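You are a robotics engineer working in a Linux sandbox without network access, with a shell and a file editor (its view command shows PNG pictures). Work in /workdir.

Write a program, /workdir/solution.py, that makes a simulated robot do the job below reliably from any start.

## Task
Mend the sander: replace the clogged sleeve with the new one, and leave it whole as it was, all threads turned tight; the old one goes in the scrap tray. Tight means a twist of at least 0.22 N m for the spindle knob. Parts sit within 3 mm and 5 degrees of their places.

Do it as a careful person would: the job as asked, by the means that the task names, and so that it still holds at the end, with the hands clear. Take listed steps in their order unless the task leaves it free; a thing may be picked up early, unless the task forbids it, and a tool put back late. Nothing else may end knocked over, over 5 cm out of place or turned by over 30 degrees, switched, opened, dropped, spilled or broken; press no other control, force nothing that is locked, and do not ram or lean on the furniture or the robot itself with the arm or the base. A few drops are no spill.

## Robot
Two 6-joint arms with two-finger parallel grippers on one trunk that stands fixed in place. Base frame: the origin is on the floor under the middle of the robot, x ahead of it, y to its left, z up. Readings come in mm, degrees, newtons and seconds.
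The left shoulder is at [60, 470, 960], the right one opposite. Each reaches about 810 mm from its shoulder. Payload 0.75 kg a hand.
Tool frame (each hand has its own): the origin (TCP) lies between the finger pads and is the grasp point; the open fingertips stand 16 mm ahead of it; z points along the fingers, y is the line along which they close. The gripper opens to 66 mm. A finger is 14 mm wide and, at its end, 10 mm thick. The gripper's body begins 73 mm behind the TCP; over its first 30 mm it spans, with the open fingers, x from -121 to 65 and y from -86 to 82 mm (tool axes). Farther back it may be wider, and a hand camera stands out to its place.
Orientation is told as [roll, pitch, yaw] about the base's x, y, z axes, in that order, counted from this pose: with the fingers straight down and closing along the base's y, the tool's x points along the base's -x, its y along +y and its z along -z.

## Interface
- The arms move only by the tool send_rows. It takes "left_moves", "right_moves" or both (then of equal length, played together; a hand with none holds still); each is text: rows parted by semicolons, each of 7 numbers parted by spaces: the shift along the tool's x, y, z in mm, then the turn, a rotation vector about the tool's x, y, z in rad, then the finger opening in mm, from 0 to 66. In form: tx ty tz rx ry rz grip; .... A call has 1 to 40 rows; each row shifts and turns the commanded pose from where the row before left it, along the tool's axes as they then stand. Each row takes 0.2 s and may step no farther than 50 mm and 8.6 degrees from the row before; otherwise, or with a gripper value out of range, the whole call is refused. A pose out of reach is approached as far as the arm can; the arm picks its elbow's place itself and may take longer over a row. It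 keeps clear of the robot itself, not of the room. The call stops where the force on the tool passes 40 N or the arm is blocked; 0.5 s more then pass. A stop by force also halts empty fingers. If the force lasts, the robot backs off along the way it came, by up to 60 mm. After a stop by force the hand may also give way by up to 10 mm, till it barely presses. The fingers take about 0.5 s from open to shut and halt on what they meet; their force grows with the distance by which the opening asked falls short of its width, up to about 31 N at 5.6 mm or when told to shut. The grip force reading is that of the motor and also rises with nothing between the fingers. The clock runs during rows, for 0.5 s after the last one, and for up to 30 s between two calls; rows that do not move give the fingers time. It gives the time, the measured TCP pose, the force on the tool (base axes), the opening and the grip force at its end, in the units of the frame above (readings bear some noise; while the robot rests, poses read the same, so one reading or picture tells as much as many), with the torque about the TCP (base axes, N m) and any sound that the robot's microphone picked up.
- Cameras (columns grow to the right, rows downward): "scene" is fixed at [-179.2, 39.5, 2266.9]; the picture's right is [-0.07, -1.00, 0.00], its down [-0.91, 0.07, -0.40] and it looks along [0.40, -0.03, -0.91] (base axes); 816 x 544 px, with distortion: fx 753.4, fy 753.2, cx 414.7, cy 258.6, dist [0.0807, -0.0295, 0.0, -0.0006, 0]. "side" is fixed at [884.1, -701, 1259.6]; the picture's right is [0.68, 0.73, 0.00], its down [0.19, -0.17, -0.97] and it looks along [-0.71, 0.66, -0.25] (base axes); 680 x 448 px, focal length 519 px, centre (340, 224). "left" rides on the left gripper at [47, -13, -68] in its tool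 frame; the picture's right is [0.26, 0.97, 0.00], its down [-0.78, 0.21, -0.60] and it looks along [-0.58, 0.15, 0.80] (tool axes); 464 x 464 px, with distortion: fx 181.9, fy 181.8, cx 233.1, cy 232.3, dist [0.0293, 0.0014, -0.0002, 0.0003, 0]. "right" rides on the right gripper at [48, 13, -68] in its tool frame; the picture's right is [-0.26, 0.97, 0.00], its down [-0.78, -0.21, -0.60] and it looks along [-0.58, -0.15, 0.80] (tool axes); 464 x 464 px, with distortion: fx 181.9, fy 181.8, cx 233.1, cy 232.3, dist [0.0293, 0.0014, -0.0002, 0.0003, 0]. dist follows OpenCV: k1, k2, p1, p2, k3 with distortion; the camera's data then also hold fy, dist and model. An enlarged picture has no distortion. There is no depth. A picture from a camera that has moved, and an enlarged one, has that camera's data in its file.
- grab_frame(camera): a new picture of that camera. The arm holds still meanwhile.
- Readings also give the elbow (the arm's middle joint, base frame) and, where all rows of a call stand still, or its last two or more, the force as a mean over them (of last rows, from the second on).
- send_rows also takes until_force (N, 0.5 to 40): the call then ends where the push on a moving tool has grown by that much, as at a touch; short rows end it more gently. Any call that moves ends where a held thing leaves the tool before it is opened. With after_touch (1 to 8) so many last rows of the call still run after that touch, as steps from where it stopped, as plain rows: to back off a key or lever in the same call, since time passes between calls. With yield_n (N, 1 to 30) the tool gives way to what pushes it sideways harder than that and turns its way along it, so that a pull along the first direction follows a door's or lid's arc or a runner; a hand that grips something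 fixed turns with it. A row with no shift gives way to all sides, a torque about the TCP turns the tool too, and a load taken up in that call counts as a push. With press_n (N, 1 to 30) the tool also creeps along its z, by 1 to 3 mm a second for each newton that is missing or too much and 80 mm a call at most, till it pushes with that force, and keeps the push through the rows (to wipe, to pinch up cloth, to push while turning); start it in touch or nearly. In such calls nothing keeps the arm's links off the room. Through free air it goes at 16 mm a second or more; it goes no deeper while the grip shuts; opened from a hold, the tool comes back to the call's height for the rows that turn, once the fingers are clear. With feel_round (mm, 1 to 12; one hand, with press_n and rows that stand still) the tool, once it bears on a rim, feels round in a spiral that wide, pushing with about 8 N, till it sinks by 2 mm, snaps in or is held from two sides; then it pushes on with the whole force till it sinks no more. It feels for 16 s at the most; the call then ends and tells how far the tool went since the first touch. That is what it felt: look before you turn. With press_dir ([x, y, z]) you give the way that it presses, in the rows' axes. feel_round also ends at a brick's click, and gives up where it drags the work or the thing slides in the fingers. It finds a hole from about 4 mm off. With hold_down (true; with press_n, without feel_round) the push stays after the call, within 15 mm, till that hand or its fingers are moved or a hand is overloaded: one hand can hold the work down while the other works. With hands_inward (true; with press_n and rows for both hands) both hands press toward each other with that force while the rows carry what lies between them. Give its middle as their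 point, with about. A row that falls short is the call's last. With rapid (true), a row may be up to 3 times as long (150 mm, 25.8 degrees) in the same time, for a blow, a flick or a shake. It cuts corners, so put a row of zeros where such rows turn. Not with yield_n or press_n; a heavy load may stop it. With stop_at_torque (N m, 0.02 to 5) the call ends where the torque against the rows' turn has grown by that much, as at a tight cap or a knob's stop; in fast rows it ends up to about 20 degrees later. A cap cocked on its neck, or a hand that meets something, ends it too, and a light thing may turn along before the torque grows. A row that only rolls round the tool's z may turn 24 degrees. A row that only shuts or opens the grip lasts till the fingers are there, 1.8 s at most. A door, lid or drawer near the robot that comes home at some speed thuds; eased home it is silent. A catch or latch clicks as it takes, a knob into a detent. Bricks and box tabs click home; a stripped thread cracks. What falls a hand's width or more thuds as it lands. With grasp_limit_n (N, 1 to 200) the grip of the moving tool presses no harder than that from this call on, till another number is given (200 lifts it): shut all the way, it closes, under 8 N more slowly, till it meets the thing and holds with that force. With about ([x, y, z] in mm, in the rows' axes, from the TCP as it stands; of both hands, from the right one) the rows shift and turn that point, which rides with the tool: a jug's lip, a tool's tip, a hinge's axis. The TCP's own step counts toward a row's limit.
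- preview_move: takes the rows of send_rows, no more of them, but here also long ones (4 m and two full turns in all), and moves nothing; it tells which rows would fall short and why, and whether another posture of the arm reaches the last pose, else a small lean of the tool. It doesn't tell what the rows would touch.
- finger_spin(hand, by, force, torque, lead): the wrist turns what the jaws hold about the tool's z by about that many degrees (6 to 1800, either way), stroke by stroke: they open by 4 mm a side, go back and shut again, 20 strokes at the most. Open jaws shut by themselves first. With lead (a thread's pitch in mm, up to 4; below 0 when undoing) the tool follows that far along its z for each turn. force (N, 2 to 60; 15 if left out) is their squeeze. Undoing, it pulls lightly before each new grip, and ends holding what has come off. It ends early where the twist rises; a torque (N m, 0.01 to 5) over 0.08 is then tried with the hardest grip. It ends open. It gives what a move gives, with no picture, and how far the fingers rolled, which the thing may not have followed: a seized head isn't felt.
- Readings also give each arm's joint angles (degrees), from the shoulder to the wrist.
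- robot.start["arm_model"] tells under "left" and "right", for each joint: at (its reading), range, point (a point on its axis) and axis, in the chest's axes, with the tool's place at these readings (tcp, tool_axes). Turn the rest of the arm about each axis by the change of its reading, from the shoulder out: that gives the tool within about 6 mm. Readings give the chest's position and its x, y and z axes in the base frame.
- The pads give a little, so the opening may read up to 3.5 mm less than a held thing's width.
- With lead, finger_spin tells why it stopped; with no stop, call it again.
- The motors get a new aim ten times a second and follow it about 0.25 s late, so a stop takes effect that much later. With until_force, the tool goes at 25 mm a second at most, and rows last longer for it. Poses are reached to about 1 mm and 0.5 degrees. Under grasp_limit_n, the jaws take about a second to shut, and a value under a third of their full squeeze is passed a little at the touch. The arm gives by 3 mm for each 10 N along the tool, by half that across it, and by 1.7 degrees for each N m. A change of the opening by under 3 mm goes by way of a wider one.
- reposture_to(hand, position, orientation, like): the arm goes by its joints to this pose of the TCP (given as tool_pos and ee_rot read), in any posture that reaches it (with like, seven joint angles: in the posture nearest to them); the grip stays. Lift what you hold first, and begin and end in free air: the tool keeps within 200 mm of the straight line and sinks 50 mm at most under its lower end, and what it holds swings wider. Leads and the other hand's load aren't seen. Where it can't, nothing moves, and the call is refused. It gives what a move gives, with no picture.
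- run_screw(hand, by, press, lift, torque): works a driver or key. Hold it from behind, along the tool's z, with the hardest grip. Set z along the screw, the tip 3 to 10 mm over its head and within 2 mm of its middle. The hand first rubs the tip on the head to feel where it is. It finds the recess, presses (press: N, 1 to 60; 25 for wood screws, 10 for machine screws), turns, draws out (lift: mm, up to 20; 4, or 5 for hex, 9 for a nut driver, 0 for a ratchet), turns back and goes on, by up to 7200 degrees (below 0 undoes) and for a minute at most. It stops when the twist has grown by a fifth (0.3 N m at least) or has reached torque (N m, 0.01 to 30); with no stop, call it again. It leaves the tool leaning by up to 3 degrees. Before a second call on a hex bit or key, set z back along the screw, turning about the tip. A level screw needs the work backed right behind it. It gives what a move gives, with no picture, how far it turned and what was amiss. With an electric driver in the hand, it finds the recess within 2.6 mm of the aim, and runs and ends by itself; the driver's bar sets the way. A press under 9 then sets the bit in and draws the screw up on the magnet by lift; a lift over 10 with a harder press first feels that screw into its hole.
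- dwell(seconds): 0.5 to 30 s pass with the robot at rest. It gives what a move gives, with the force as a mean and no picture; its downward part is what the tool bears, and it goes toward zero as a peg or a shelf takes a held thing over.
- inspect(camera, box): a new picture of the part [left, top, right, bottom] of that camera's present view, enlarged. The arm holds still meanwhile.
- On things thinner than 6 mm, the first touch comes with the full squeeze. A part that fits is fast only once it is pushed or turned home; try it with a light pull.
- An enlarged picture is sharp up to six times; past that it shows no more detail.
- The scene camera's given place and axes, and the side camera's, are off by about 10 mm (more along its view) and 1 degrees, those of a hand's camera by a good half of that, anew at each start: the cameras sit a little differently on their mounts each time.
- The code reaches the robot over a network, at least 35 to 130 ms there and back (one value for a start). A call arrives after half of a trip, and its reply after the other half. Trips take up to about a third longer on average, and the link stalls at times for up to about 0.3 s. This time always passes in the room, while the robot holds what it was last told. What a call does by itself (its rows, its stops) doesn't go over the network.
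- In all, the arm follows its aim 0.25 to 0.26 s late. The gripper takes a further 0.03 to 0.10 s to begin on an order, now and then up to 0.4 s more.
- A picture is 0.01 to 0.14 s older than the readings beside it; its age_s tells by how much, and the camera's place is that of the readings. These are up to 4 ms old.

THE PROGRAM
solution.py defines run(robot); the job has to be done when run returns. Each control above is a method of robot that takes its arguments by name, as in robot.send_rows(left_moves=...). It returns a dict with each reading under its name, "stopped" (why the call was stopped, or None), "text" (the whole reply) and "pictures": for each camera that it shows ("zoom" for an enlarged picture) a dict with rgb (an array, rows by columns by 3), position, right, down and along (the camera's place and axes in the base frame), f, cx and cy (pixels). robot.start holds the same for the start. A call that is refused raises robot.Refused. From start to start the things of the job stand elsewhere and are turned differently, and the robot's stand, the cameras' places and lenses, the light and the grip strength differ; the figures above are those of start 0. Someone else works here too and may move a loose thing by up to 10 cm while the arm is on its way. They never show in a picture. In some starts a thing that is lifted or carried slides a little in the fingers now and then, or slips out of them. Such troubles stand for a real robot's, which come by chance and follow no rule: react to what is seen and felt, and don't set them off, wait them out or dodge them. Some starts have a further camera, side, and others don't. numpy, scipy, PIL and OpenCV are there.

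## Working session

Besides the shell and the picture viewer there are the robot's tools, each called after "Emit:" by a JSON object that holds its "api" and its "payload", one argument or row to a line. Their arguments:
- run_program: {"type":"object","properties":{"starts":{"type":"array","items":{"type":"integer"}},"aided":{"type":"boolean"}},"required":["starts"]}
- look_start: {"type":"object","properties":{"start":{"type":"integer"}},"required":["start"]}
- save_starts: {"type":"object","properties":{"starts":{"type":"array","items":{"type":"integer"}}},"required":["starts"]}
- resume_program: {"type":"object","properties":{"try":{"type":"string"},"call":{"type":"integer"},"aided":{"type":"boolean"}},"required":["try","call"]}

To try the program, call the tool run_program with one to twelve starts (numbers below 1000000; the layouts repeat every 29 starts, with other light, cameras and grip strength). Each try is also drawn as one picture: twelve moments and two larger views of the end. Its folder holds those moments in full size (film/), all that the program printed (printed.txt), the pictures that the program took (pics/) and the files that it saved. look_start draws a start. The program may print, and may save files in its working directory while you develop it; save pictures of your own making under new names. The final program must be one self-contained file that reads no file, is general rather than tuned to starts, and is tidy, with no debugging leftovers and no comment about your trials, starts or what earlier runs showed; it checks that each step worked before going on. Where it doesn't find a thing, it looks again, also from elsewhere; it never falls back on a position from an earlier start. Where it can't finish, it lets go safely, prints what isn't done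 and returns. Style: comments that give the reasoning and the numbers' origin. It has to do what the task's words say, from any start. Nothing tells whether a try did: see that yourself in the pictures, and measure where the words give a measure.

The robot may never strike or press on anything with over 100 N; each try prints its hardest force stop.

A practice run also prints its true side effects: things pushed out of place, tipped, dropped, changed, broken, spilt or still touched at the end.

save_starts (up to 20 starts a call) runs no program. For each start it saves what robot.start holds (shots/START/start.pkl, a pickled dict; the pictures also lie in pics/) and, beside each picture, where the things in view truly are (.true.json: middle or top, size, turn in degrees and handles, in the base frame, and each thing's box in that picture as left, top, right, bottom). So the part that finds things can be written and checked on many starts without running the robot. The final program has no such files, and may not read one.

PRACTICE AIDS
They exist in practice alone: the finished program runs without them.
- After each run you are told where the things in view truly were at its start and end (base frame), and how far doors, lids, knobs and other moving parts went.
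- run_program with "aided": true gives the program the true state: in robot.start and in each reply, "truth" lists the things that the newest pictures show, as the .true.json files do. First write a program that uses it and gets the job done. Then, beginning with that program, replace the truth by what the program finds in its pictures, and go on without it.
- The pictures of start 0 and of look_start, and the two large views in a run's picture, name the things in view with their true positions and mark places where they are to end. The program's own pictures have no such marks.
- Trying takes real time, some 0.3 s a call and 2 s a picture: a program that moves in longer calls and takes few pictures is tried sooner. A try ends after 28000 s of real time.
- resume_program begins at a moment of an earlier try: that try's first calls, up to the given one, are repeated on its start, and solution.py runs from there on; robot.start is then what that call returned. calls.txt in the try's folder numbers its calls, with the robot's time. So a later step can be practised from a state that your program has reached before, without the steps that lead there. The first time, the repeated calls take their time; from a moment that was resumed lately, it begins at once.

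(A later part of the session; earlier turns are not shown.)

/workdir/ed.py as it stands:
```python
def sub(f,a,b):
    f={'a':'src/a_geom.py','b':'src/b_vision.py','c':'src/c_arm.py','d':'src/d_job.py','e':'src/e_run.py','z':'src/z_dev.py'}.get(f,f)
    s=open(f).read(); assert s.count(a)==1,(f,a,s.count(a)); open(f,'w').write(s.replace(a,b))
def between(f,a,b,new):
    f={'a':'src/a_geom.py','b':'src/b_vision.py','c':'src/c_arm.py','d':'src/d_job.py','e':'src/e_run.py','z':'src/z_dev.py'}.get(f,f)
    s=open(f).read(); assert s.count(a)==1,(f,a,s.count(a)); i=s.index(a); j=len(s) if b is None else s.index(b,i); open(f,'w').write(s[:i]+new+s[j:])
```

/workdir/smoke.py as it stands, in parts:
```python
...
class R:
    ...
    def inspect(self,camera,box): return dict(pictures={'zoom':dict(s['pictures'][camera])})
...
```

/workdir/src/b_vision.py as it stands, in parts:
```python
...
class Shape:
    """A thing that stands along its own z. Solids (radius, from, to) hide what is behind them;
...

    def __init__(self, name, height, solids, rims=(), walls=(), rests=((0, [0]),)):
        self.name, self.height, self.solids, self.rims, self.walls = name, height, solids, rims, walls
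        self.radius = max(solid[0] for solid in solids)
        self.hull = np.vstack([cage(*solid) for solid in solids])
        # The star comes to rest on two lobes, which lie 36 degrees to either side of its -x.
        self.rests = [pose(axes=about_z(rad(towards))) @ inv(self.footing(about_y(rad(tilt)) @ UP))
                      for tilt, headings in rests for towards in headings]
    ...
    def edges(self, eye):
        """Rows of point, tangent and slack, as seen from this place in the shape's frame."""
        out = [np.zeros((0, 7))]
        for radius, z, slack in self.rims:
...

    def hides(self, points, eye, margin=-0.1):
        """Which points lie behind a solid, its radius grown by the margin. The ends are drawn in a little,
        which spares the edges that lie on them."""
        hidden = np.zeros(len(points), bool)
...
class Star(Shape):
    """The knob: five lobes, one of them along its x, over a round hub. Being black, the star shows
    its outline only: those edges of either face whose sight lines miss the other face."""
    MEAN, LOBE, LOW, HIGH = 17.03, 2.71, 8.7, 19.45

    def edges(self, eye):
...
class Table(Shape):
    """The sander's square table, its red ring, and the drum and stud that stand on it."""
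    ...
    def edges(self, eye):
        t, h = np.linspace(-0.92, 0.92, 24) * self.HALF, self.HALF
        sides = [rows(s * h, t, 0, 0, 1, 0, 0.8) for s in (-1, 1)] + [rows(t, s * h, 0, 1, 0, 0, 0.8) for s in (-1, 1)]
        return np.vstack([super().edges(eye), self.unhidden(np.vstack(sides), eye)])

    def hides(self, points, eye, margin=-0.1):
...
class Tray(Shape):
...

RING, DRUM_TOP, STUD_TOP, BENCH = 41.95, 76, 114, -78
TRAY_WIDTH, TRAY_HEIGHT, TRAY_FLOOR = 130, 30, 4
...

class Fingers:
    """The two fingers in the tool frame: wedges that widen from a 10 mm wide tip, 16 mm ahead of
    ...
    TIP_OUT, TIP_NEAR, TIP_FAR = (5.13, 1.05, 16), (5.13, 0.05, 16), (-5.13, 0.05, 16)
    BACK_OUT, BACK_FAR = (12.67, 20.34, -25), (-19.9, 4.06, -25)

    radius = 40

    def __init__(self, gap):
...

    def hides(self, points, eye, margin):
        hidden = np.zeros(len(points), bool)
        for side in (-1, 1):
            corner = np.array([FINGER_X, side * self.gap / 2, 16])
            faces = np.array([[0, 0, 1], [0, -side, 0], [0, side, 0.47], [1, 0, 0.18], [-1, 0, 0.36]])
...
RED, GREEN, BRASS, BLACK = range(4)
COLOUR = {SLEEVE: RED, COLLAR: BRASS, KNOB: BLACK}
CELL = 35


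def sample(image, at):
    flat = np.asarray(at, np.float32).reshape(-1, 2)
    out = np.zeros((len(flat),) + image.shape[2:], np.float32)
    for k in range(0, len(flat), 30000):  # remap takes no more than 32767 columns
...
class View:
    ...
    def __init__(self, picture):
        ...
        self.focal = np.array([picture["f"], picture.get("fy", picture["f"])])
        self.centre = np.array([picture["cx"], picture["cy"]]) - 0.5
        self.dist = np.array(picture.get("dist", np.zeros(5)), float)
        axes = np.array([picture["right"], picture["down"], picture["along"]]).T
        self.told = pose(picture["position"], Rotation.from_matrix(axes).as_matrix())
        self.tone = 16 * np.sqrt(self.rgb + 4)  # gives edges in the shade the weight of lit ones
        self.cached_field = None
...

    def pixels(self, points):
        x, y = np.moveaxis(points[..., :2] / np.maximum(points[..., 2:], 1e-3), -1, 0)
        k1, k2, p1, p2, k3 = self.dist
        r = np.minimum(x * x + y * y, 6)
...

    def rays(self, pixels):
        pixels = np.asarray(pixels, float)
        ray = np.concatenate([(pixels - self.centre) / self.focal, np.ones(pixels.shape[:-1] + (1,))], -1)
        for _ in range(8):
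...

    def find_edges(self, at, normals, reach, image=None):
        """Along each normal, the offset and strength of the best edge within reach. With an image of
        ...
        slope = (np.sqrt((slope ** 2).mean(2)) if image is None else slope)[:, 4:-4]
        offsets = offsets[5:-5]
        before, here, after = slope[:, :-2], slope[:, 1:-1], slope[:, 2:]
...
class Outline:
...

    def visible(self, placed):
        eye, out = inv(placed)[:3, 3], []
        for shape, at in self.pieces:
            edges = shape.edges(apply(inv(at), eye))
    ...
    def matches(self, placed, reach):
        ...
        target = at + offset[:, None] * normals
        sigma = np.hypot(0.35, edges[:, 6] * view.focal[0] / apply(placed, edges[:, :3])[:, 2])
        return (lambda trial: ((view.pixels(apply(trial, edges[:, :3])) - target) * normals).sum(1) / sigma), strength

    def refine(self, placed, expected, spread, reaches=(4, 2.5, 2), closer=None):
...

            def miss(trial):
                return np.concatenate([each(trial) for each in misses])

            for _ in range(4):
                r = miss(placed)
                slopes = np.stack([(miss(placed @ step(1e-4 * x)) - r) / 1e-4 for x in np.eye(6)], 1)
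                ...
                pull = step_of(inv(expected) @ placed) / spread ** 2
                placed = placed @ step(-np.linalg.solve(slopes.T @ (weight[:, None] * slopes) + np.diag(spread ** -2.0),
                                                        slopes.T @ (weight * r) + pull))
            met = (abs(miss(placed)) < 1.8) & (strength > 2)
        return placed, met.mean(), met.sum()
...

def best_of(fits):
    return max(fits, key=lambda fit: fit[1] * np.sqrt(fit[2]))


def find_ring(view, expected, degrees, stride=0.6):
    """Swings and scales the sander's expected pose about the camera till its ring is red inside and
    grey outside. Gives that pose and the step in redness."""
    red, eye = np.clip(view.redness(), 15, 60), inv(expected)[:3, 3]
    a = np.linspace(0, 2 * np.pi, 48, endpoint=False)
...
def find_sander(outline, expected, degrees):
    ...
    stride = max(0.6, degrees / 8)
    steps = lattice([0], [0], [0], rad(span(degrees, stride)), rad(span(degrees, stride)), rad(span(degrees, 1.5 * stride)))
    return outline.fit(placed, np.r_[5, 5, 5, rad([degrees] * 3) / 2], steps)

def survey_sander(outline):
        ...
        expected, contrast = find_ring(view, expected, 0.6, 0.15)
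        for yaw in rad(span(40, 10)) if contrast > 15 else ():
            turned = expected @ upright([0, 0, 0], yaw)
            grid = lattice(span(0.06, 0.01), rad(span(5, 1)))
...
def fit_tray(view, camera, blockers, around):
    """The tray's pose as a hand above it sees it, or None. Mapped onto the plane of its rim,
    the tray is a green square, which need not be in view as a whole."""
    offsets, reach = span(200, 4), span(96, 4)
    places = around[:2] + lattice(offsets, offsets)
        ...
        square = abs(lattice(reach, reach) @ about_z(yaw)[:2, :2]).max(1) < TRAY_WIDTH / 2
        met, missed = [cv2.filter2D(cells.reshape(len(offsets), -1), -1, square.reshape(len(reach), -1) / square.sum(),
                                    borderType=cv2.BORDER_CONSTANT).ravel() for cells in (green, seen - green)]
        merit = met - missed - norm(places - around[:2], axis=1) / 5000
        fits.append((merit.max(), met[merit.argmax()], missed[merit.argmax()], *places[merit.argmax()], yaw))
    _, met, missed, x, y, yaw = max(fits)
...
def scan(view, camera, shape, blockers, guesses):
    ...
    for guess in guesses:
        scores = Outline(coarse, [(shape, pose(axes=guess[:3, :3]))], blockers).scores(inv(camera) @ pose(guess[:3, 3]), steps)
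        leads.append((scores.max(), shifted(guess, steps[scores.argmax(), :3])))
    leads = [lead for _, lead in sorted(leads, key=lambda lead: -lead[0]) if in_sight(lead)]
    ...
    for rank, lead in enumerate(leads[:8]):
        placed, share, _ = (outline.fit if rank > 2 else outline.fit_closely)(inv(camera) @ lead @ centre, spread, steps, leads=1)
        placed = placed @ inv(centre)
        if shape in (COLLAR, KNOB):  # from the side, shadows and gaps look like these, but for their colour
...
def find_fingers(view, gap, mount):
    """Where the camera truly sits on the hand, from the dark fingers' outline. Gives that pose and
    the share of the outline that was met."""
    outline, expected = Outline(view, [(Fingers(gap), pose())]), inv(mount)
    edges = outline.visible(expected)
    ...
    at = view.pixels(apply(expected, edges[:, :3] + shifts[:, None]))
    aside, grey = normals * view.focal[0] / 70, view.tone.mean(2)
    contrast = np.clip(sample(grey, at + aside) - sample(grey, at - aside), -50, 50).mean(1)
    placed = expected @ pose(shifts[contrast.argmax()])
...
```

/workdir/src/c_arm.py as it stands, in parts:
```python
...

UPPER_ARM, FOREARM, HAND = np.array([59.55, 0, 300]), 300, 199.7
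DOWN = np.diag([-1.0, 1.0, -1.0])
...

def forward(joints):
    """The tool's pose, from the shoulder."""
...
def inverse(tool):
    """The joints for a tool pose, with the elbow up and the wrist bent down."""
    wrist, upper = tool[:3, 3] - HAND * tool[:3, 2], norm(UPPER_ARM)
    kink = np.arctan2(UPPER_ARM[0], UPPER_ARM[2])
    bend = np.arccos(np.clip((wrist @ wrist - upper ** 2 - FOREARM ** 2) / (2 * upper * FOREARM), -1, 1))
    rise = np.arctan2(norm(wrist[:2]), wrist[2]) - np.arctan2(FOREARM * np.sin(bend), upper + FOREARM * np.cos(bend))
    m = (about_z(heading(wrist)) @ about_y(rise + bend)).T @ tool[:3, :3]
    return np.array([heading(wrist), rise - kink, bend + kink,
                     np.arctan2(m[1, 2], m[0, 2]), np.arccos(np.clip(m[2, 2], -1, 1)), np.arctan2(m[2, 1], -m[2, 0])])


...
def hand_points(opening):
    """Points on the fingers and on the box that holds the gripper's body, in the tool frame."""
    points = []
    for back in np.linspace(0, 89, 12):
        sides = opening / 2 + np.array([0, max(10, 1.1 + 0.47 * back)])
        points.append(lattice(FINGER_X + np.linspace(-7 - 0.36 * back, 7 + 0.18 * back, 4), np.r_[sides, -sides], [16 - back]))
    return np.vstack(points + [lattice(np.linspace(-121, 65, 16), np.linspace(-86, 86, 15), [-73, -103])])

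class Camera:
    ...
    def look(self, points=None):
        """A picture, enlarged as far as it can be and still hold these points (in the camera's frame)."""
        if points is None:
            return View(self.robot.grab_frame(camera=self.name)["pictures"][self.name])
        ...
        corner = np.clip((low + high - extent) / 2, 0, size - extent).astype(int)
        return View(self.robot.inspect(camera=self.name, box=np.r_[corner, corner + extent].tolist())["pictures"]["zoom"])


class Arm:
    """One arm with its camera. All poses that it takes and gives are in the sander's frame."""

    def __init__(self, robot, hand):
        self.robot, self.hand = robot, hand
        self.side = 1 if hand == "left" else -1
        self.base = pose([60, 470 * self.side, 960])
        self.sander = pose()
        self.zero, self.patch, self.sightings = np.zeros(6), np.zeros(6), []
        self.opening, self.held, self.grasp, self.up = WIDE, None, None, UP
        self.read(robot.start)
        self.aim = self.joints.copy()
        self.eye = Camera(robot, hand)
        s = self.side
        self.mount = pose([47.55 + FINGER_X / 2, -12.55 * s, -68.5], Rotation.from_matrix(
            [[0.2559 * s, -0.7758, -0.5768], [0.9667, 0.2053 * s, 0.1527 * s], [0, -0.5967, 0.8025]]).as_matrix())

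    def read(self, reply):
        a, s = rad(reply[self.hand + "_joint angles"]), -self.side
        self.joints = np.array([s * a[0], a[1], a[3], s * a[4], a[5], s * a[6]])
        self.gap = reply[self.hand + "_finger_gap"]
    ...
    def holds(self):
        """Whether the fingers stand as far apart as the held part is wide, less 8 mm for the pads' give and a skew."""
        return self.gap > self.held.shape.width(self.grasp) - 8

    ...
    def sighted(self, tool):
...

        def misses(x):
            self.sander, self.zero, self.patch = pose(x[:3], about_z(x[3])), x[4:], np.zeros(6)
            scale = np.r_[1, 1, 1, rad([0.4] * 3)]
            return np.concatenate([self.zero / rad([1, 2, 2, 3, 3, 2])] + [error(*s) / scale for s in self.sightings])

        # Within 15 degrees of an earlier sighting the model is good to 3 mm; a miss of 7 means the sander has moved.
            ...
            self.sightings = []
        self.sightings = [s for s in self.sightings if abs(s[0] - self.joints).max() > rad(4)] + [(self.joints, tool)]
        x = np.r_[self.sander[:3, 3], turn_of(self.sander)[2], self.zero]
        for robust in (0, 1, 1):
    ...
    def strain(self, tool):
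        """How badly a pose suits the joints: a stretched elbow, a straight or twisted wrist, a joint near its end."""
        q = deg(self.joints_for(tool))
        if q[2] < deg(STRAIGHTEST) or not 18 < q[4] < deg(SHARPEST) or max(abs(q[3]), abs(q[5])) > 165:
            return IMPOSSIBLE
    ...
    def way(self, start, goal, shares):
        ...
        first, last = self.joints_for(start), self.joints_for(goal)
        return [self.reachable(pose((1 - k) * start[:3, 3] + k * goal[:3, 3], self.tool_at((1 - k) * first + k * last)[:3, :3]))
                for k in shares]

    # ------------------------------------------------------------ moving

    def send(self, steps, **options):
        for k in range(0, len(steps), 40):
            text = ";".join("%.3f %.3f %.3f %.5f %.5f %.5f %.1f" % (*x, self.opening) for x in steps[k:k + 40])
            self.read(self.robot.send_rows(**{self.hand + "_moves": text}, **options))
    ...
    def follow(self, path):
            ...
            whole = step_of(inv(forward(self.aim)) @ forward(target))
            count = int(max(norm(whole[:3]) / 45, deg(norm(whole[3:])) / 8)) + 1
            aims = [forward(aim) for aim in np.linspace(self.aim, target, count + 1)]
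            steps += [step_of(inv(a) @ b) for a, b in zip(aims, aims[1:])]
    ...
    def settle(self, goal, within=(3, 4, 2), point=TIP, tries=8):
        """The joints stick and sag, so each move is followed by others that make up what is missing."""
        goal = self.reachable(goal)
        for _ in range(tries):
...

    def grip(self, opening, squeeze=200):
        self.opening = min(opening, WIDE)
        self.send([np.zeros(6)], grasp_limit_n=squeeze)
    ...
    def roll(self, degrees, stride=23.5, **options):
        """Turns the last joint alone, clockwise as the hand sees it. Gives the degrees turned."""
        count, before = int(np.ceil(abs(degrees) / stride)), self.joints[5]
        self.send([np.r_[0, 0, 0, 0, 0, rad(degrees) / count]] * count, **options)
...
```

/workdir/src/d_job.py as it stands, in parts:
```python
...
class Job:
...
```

```bash
cd /workdir && cp -r src src_030 && cat > src/a_geom.py <<'E'
"""Changes the sleeve of a spindle sander.

On the spindle sit, from the bottom up: the sleeve on its drum, a washer, a collar and a star knob. The left hand
unscrews the knob and parks the three small parts on the sander's table. The sleeves change hands on that table,
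since the right arm is the one that reaches the tray and the new sleeve. Then all goes back on in reverse order,
and the knob is tightened against the measured twist.

The arms' readings are off by millimetres and degrees, while the bores leave about half a millimetre of play. So
each hand takes its pose from its own camera: edge models of the sander and of the parts are fitted to the
pictures. Every step ends with such a look, and a part that isn't where it should be is searched for.

Poses are 4 x 4 matrices in the sander's frame: the origin is on the spindle's axis in the plane of the table, z is
up, and x runs along a table edge, away from the robot. Units are mm, N and N m.
"""
import copy

import cv2
import numpy as np
from scipy.ndimage import gaussian_filter1d
from scipy.spatial.transform import Rotation

inv, norm = np.linalg.inv, np.linalg.norm
rad, deg = np.radians, np.degrees
UP = np.array([0.0, 0.0, 1.0])


class Trouble(Exception):
    """A step could not be done or could not be confirmed."""


class Mishap(Trouble):
    """A trouble after which it is worth looking around and trying again."""


# ---------------------------------------------------------------- poses

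def turn(vector):
    """The matrix of a rotation vector."""
    return Rotation.from_rotvec(vector).as_matrix()


def turn_of(matrix):
    return Rotation.from_matrix(matrix[:3, :3]).as_rotvec()


def pose(place=(0, 0, 0), axes=np.eye(3)):
    out = np.eye(4)
    out[:3, :3], out[:3, 3] = axes, place
    return out


def step(x):
    """The pose of a shift x[:3] and a rotation vector x[3:]."""
    return pose(x[:3], turn(x[3:]))


def step_of(matrix):
    return np.r_[matrix[:3, 3], turn_of(matrix)]


def apply(matrix, points):
    return np.asarray(points, float) @ matrix[:3, :3].T + matrix[:3, 3]


def shifted(matrix, by):
    return pose(by) @ matrix


def about_y(angle):
    return turn([0, angle, 0])


def about_z(angle):
    return turn([0, 0, angle])


def heading(vector):
    return np.arctan2(vector[1], vector[0])


def upright(place, yaw=0.0):
    return pose(place, about_z(yaw))


def yaw_of(matrix):
    return heading(matrix[:3, 0])


def lean(matrix):
    """Degrees between a pose's z and the vertical."""
    return deg(np.arccos(np.clip(matrix[2, 2], -1, 1)))


def unit(vector):
    return vector / max(norm(vector), 1e-9)


def swing(start, end):
    """The least turn that takes one unit vector into another."""
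    axis = np.cross(start, end) + [1e-9, 0, 0]  # opposite vectors leave the axis free
    return turn(unit(axis) * np.arctan2(norm(axis), np.dot(start, end)))


def rows(*columns):
    """A table with these columns; a single number fills its whole column."""
    return np.stack(np.broadcast_arrays(*columns), 1).astype(float)


def cage(radius, low, high):
    """Points on the two rims of a cylinder."""
    a = np.arange(16) * np.pi / 8
    return np.vstack([rows(radius * np.cos(a), radius * np.sin(a), z) for z in (low, high)])


def lattice(*spans):
    """All combinations of the given values, one to a row."""
    return np.stack(np.meshgrid(*spans, indexing="ij"), -1).reshape(-1, len(spans)).astype(float)


def span(half, stride):
    """Values a stride apart, from -half to half or a little farther."""
    count = int(np.ceil(half / stride))
    return np.arange(-count, count + 1) * stride
E
cat > /tmp/e.py <<'E'
from ed import *
sub('b','''    def __init__(self, name, height, solids, rims=(), walls=(), rests=((0, [0]),)):
        self.name, self.height, self.solids, self.rims, self.walls = name, height, solids, rims, walls
''','''    def __init__(self, name, height, solids, rims=(), walls=(), rests=((0, [0]),)):
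        self.name, self.height, self.solids, self.rims, self.walls = name, height, solids, rims, walls
''')
sub('b','''        # The star comes to rest on two lobes, which lie 36 degrees to either side of its -x.
''','''        # A rest lowers the shape's -x side. That suits the star too: it has a lobe 36 degrees to either side of -x.
''')
sub('b','''        """Rows of point, tangent and slack, as seen from this place in the shape's frame."""
''','''        """Rows of point, tangent and slack, about 4 mm apart, as seen from this place in the shape's frame."""
''')
sub('b','''    MEAN, LOBE, LOW, HIGH = 17.03, 2.71, 8.7, 19.45
''','''    MEAN, LOBE = 17.03, 2.71  # its radius is MEAN + LOBE * cos(5 * angle)
    LOW, HIGH = 8.7, 19.45  # the heights of its two faces over the hub's foot
''')
sub('b','''        sides = [rows(s * h, t, 0, 0, 1, 0, 0.8) for s in (-1, 1)] + [rows(t, s * h, 0, 1, 0, 0, 0.8) for s in (-1, 1)]
''','''        sides = [rows(s * h, t, 0, 0, 1, 0, 0.8) for s in (-1, 1)] + [rows(t, s * h, 0, 1, 0, 0, 0.8) for s in (-1, 1)]
''')
sub('b','''    def hides(self, points, eye, margin=-0.1):
        crossing''','''    def hides(self, points, eye, margin=-0.1):
        """The table also hides what is well below it."""
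        crossing''')
between('b','RING, DRUM_TOP, STUD_TOP, BENCH =','class Fingers:','''# All sizes are those of the things themselves, measured to about 0.1 mm in enlarged pictures from several sides.
RING, DRUM_TOP, STUD_TOP, BENCH = 41.95, 76, 114, -78  # the red ring's outer radius, and heights over the table
TRAY_WIDTH, TRAY_HEIGHT, TRAY_FLOOR = 130, 30, 4
SCRAP_TRAY = Tray("tray", TRAY_HEIGHT - TRAY_FLOOR, [(TRAY_WIDTH / 2, -TRAY_FLOOR, -2)])
SANDER = Table("sander", STUD_TOP, [(25, 0, 72), (23, 72, DRUM_TOP), (3.86, DRUM_TOP, STUD_TOP)],
               rims=[(RING, 0, 0.1), (25, 0, 0.3), (23, DRUM_TOP, 0.6)],
               walls=[(25, 0, 72, 0.15), (3.86, 77, 113, 0.15)])
SLEEVE = Shape("sleeve", 76, [(27.7, 0, 76)],
               rims=[(27.7, 0, 0.5), (25.25, 0, 0.1), (27.7, 76, 0.1), (25.25, 76, 0.1)],
               walls=[(27.7, 0, 76, 0.15)], rests=[(0, [0]), (90, range(0, 180, 9))])
WASHER = Shape("washer", 9, [(28, 0, 9)],
               rims=[(28, 0, 0.15), (28, 9, 0.1), (4.5, 0, 0.1), (4.5, 9, 0.1)], walls=[(28, 0, 9, 0.1)])
COLLAR = Shape("collar", 14, [(10.95, 0, 14)],
               rims=[(10.95, 0, 0.1), (10.95, 14, 0.1), (4.5, 0, 0.1), (4.5, 14, 0.1)],
               walls=[(10.95, 0, 14, 0.1)], rests=[(0, [0]), (90, range(0, 180, 18))])
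# The knob can rest on its hub, on its back, on the hub's rim and two lobes (43 degrees), or on two lobes alone.
KNOB = Star("knob", 20, [(9, 0, 8), (19.75, 8, 19.5)],
            rims=[(9, 0, 0.3), (4.5, 0, 0.3), (4.55, 19.6, 0.2)], walls=[(9, 0, 8, 0.2)],
            rests=[(0, range(0, 72, 18)), (180, range(0, 72, 18)), (43, range(0, 360, 20)), (90, range(0, 360, 20))])
KNOB_BULK = Shape("knob", 20, [(11, 0, 8), (21, 8, 24)])  # all it may hide, where its turn and height are not known

FINGER_X = 3.4  # the fingers' middle lies this far along the tool's x, by their outline in the hand cameras


''')
sub('b','''    BACK_OUT, BACK_FAR = (12.67, 20.34, -25), (-19.9, 4.06, -25)

    radius = 40
''','''    BACK_OUT, BACK_FAR = (12.67, 20.34, -25), (-19.9, 4.06, -25)
    radius = 40  # of the pair, as for a Shape
''')
sub('b','''    def hides(self, points, eye, margin):
        hidden = np.zeros(len(points), bool)
        for side''','''    def hides(self, points, eye, margin):
        """Clips each sight line against a finger's five faces, whose slopes follow from the corner points."""
        hidden = np.zeros(len(points), bool)
        for side''')
sub('b','''COLOUR = {SLEEVE: RED, COLLAR: BRASS, KNOB: BLACK}
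CELL = 35
''','''COLOUR = {SLEEVE: RED, COLLAR: BRASS, KNOB: BLACK}  # the washer is as grey as the table
CELL = 35  # a search moves a thing's outline about within a square of this size, without drawing it anew
''')
sub('b','''def sample(image, at):
''','''def sample(image, at):
    """An image's values at these pixels, which need not be whole."""
''')
sub('b','''        self.centre = np.array([picture["cx"], picture["cy"]]) - 0.5
''','''        self.centre = np.array([picture["cx"], picture["cy"]]) - 0.5  # counted from the first pixel's middle
''')
sub('b','''        self.told = pose(picture["position"], Rotation.from_matrix(axes).as_matrix())
''','''        self.told = pose(picture["position"], Rotation.from_matrix(axes).as_matrix())  # in the robot's base frame
''')
sub('b','''    def pixels(self, points):
''','''    def pixels(self, points):
        """OpenCV's lens model, held within bounds for points far outside the picture."""
''')
sub('b','''    def rays(self, pixels):
''','''    def rays(self, pixels):
        """The points at a depth of 1 that these pixels show."""
''')
between('b','    def find_edges(self','        offsets = offsets[5:-5]','''    def find_edges(self, at, normals, reach):
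        """Along each normal, the offset and strength of the best edge within reach (pixels). A near edge is
        preferred to a strong one; a parabola through the three steepest samples places it between them."""
        offsets = np.arange(-reach - 3, reach + 3.01, 0.5)
        line = at[:, None] + offsets[:, None] * normals[:, None]
        beside = (normals[:, ::-1] * [1, -1])[:, None]
        profile = sum(sample(self.tone, line + k * beside) for k in (-1.5, 0, 1.5)) / 3
        slope = 2 * gaussian_filter1d(profile, 1.4, axis=1, order=1)
        slope = np.sqrt((slope ** 2).mean(2))[:, 4:-4]
''')
sub('b','''    def visible(self, placed):
''','''    def visible(self, placed):
        """The edges in sight, in the thing's frame, when it has this pose in the camera's."""
''')
sub('b','''        sigma = np.hypot(0.35, edges[:, 6] * view.focal[0] / apply(placed, edges[:, :3])[:, 2])
        return (lambda trial: ((view.pixels(apply(trial, edges[:, :3])) - target) * normals).sum(1) / sigma), strength
''','''        # Grain and blur leave a third of a pixel of doubt; the edge's slack comes on top of that.
        sigma = np.hypot(0.35, edges[:, 6] * view.focal[0] / apply(placed, edges[:, :3])[:, 2])
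        return (lambda at: ((view.pixels(apply(at, edges[:, :3])) - target) * normals).sum(1) / sigma), strength
''')
sub('b','''            def miss(trial):
                return np.concatenate([each(trial) for each in misses])

            for _ in range(4):
''','''            def miss(at):
                return np.concatenate([each(at) for each in misses])

            for _ in range(4):  # Gauss-Newton; edges no stronger than the grain, and far-off ones, have no say
''')
sub('b','''                placed = placed @ step(-np.linalg.solve(slopes.T @ (weight[:, None] * slopes) + np.diag(spread ** -2.0),
                                                        slopes.T @ (weight * r) + pull))
''','''                stiffness = slopes.T @ (weight[:, None] * slopes) + np.diag(spread ** -2.0)
                placed = placed @ step(-np.linalg.solve(stiffness, slopes.T @ (weight * r) + pull))
''')
sub('b','''def best_of(fits):
''','''def best_of(fits):
    """The fit that meets the greatest share of its edges, a fit with few edges counting for less."""
''')
sub('b','''    grey outside. Gives that pose and the step in redness."""
''','''    grey outside. Gives that pose and the step in redness. Redness is clipped to the span from bare wood to
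    red in the shade, so that neither a glint nor a sleeve can outweigh the ring."""
''')
sub('b','''    steps = lattice([0], [0], [0], rad(span(degrees, stride)), rad(span(degrees, stride)), rad(span(degrees, 1.5 * stride)))
''','''    steps = lattice([0], [0], [0], *[rad(span(degrees, stride))] * 2, rad(span(degrees, 1.5 * stride)))
''')
sub('b','''        for yaw in rad(span(40, 10)) if contrast > 15 else ():
''','''        for yaw in rad(span(40, 10)) if contrast > 15 else ():  # a square looks the same every 90 degrees
''')
sub('b','''    the tray is a green square, which need not be in view as a whole."""
''','''    the tray is a green square, which need not be in view as a whole: a fifth of it will do."""
''')
sub('b','''        met, missed = [cv2.filter2D(cells.reshape(len(offsets), -1), -1, square.reshape(len(reach), -1) / square.sum(),
                                    borderType=cv2.BORDER_CONSTANT).ravel() for cells in (green, seen - green)]
        merit = met - missed - norm(places - around[:2], axis=1) / 5000
''','''        kernel = square.reshape(len(reach), -1) / square.sum()
        met, missed = [cv2.filter2D(cells.reshape(len(offsets), -1), -1, kernel, borderType=cv2.BORDER_CONSTANT).ravel()
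                       for cells in (green, seen - green)]
        merit = met - missed - norm(places - around[:2], axis=1) / 5000  # in a tie, the tray has not moved
''')
sub('b','''        scores = Outline(coarse, [(shape, pose(axes=guess[:3, :3]))], blockers).scores(inv(camera) @ pose(guess[:3, 3]), steps)
''','''        outline = Outline(coarse, [(shape, pose(axes=guess[:3, :3]))], blockers)
        scores = outline.scores(inv(camera) @ pose(guess[:3, 3]), steps)
''')
sub('b','''        placed, share, _ = (outline.fit if rank > 2 else outline.fit_closely)(inv(camera) @ lead @ centre, spread, steps, leads=1)
''','''        fit = outline.fit if rank > 2 else outline.fit_closely
        placed, share, _ = fit(inv(camera) @ lead @ centre, spread, steps, leads=1)
''')
sub('b','''    the share of the outline that was met."""
''','''    the share of the outline that was met. A turn of the camera shows much as a shift does, so only the shift
    is fitted, over twice the 6 to 8 mm that the mount may be off."""
''')
sub('b','''    aside, grey = normals * view.focal[0] / 70, view.tone.mean(2)
''','''    aside, grey = normals * view.focal[0] / 70, view.tone.mean(2)  # 1 mm at the fingers' distance
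''')
E
python /tmp/e.py && grep -n "redness\|np.clip(view.redness" src/b_vision.py && python - <<'E'
import sys;sys.path.insert(0,'/workdir')
from dev import *
s,T=load(0)
v=View(s['pictures']['scene']);r=v.redness()
print(np.percentile(r,[5,25,50,75,90,99,99.9]))
import cv2
for i in (0,3,7,12):
    s,T=load(i);v=View(s['pictures']['scene']);r=v.redness();h=np.histogram(r,np.arange(-10,130,10))[0];print(h)
E
```

```text
248:    def redness(self):
420:    grey outside. Gives that pose and the step in redness. Redness is clipped to the span from bare wood to
422:    red, eye = np.clip(view.redness(), 15, 60), inv(expected)[:3, 3]
[  3.9    9.4   11.29  17.26  35.57  56.04 108.8 ]
[  3959 123811 207121  33206  23376  27496   5007    839    600    557    311    329    362]
[  9163 213735 167621  25058  20081   3460    431    349    586    362      2      0      0]
[128933 242655  26316  28606   4554    425    275    446    391     93      0      0      0]
[127997 253459  41226   7646   4008    463    267    566    223      2      0      0      0]
```

```bash
cd /workdir && cat > /tmp/e.py <<'E'
from ed import *
sub('b','''Redness is clipped to the span from bare wood to
    red in the shade, so that neither a glint nor a sleeve can outweigh the ring."""''','''Redness is clipped to the span from grey under
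    a colour cast (15) to red in the shade (60), so that lit and shaded parts of the ring count alike."""''')
between('c','UPPER_ARM, FOREARM, HAND =','def forward(joints):','''# The links' lengths are those for which the joint readings give the tool readings. Of the seven angles that
# are read, the third is always zero; the other six are used here, signed alike for both arms.
UPPER_ARM, FOREARM, HAND = np.array([59.55, 0, 300]), 300, 199.7
LIMITS = rad([[-173, -102, 21, -173, -103, -173], [173, 69, 176, 173, 124, 173]])  # just inside the joints' ranges
STRAIGHTEST, SHARPEST = rad(28), rad(120)  # elbow and wrist keep this much in hand for sag and corrections
REST = rad([0, -19, 91, 0, 109, 0])  # the arms' posture at the start: drawn in, and clear of the bench
DOWN = np.diag([-1.0, 1.0, -1.0])  # the tool's axes with the fingers straight down
TIP = np.array([FINGER_X, 0, 16])  # between the fingertips
WIDE = 66  # the gripper's full opening
FRICTION = 12  # the joints' friction reads as up to this many newtons in free air
IMPOSSIBLE = 1000  # a cost that rules a pose out


''')
sub('c','''    """The joints for a tool pose, with the elbow up and the wrist bent down."""
''','''    """The joints for a tool pose, with the elbow up and the wrist bent down: the law of cosines for the
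    triangle of shoulder, elbow and wrist, then the wrist's three angles from the turn that is left."""
''')
sub('c','''    rise = np.arctan2(norm(wrist[:2]), wrist[2]) - np.arctan2(FOREARM * np.sin(bend), upper + FOREARM * np.cos(bend))
    m = (about_z(heading(wrist)) @ about_y(rise + bend)).T @ tool[:3, :3]
    return np.array([heading(wrist), rise - kink, bend + kink,
                     np.arctan2(m[1, 2], m[0, 2]), np.arccos(np.clip(m[2, 2], -1, 1)), np.arctan2(m[2, 1], -m[2, 0])])
''','''    rise = np.arctan2(norm(wrist[:2]), wrist[2]) - np.arctan2(FOREARM * np.sin(bend), upper + FOREARM * np.cos(bend))
    m = (about_z(heading(wrist)) @ about_y(rise + bend)).T @ tool[:3, :3]
    return np.array([heading(wrist), rise - kink, bend + kink,
                     np.arctan2(m[1, 2], m[0, 2]), np.arccos(np.clip(m[2, 2], -1, 1)), np.arctan2(m[2, 1], -m[2, 0])])
''')
sub('c','''    """Points on the fingers and on the box that holds the gripper's body, in the tool frame."""
''','''    """Points on the fingers and on the box that holds the gripper's body, in the tool frame. The sizes are
    from the robot's description, the wedges' slopes from the fingers' outline. The first 32 are the tips."""
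''')
sub('c','''        points.append(lattice(FINGER_X + np.linspace(-7 - 0.36 * back, 7 + 0.18 * back, 4), np.r_[sides, -sides], [16 - back]))
''','''        across = FINGER_X + np.linspace(-7 - 0.36 * back, 7 + 0.18 * back, 4)
        points.append(lattice(across, np.r_[sides, -sides], [16 - back]))
''')
sub('c','''        """A picture, enlarged as far as it can be and still hold these points (in the camera's frame)."""
''','''        """A picture, enlarged as far as it can be and still hold these points (in the camera's frame), with
        12 pixels to spare. Four times is enough to place an edge to a tenth of a millimetre."""
''')
sub('c','''        return View(self.robot.inspect(camera=self.name, box=np.r_[corner, corner + extent].tolist())["pictures"]["zoom"])
''','''        reply = self.robot.inspect(camera=self.name, box=np.r_[corner, corner + extent].tolist())
        return View(reply["pictures"]["zoom"])
''')
between('c','''    """One arm with its camera.''','    def read(self, reply):','''    """One arm with its camera. All poses that it takes and gives are in the sander's frame."""

    def __init__(self, robot, hand):
        self.robot, self.hand = robot, hand
        self.side = s = 1 if hand == "left" else -1
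        self.base = pose([60, 470 * s, 960])  # the shoulder, in the robot's base frame
        # What the camera teaches: the sander's pose in the base frame, the errors of the joints' zeros, and a
        # last shift and turn that make the model true at the latest sighting.
        self.sander, self.zero, self.patch, self.sightings = pose(), np.zeros(6), np.zeros(6), []
        # The part in the hand, its pose in the tool frame, and which of its directions is to point up.
        self.opening, self.held, self.grasp, self.up = WIDE, None, None, UP
        self.read(robot.start)
        self.aim = self.joints.copy()  # where the motors were last sent
        self.eye = Camera(robot, hand)
        # The camera's place and axes in the tool frame as designed; find_fingers corrects the place.
        self.mount = pose([47.55 + FINGER_X / 2, -12.55 * s, -68.5], Rotation.from_matrix(
            [[0.2559 * s, -0.7758, -0.5768], [0.9667, 0.2053 * s, 0.1527 * s], [0, -0.5967, 0.8025]]).as_matrix())

''')
sub('c','''        """Whether the fingers stand as far apart as the held part is wide, less 8 mm for the pads' give and a skew."""
''','''        """Whether the fingers stand as far apart as the held part is wide, less 8 mm for the pads and a skew."""
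''')
sub('c','''        def misses(x):
''','''        def misses(x):  # a sighting is good to 1 mm and 0.4 degrees; a joint reads 1 to 3 degrees off
''')
sub('c','''            return np.concatenate([self.zero / rad([1, 2, 2, 3, 3, 2])] + [error(*s) / scale for s in self.sightings])
''','''            return np.concatenate([self.zero / rad([1, 2, 2, 3, 3, 2])] + [error(*s) / scale for s in self.sightings])
''')
sub('c','''        self.sightings = [s for s in self.sightings if abs(s[0] - self.joints).max() > rad(4)] + [(self.joints, tool)]
''','''        # Only the newest of like postures is kept, so that no one posture outweighs the others.
        self.sightings = [s for s in self.sightings if abs(s[0] - self.joints).max() > rad(4)] + [(self.joints, tool)]
''')
sub('c','''        """How badly a pose suits the joints: a stretched elbow, a straight or twisted wrist, a joint near its end."""
''','''        """How badly a pose suits the joints: a stretched elbow, a straight or twisted wrist, a joint near its end.
        Five degrees beyond the easy range cost 1, and so do some 40 degrees of twist."""
''')
sub('c','''        return [self.reachable(pose((1 - k) * start[:3, 3] + k * goal[:3, 3], self.tool_at((1 - k) * first + k * last)[:3, :3]))
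                for k in shares]
''','''        return [self.reachable(pose((1 - k) * start[:3, 3] + k * goal[:3, 3],
                                    self.tool_at((1 - k) * first + k * last)[:3, :3])) for k in shares]
''')
sub('c','''    def send(self, steps, **options):
''','''    def send(self, steps, **options):
        """Plays steps of the tool as rows, in calls of the 40 that are allowed."""
''')
sub('c','''            count = int(max(norm(whole[:3]) / 45, deg(norm(whole[3:])) / 8)) + 1
''','''            count = int(max(norm(whole[:3]) / 45, deg(norm(whole[3:])) / 8)) + 1  # a row may go 50 mm and 8.6 degrees
''')
sub('c','''        """The joints stick and sag, so each move is followed by others that make up what is missing."""
''','''        """The joints stick and sag, so each move is followed by others that make up what is missing. That
        would press ever harder on anything in the way, so a force clearly above the friction ends it."""
''')
sub('c','''    def grip(self, opening, squeeze=200):
''','''    def grip(self, opening, squeeze=FULL):
''')
sub('c','''WIDE = 66  # the gripper's full opening
''','''WIDE, FULL = 66, 200  # the gripper's whole opening, and the limit that leaves it its whole squeeze
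''')
sub('c','''        """Turns the last joint alone, clockwise as the hand sees it. Gives the degrees turned."""
''','''        """Turns the last joint alone, clockwise as the hand sees it; such a row may turn 24 degrees.
        Gives the degrees turned."""
''')
E
python /tmp/e.py; grep -n "32" src/d_job.py; python - <<'E'
import sys;sys.path.insert(0,'/workdir')
from t4 import *
p=hand_points(40);print(len(p),p[:34,2])
E
```

```text
225:            cocked = [pose(UP * 104, about_z(rad(towards)) @ about_y(rad(tilt))) @ pose([0.7 * tilt, 0, -32])
303:        room = self.room(points, [part] + beneath, 32 if place[2] > -20 else 0)
304:        room[1] = points[32:, 2].min() - BENCH
672 [16.   16.   16.   16.   16.   16.   16.   16.   16.   16.   16.   16.   16.   16.   16.   16.    7.91  7.91  7.91  7.91  7.91  7.91  7.91  7.91  7.91  7.91  7.91  7.91
  7.91  7.91  7.91  7.91 -0.18 -0.18]
```

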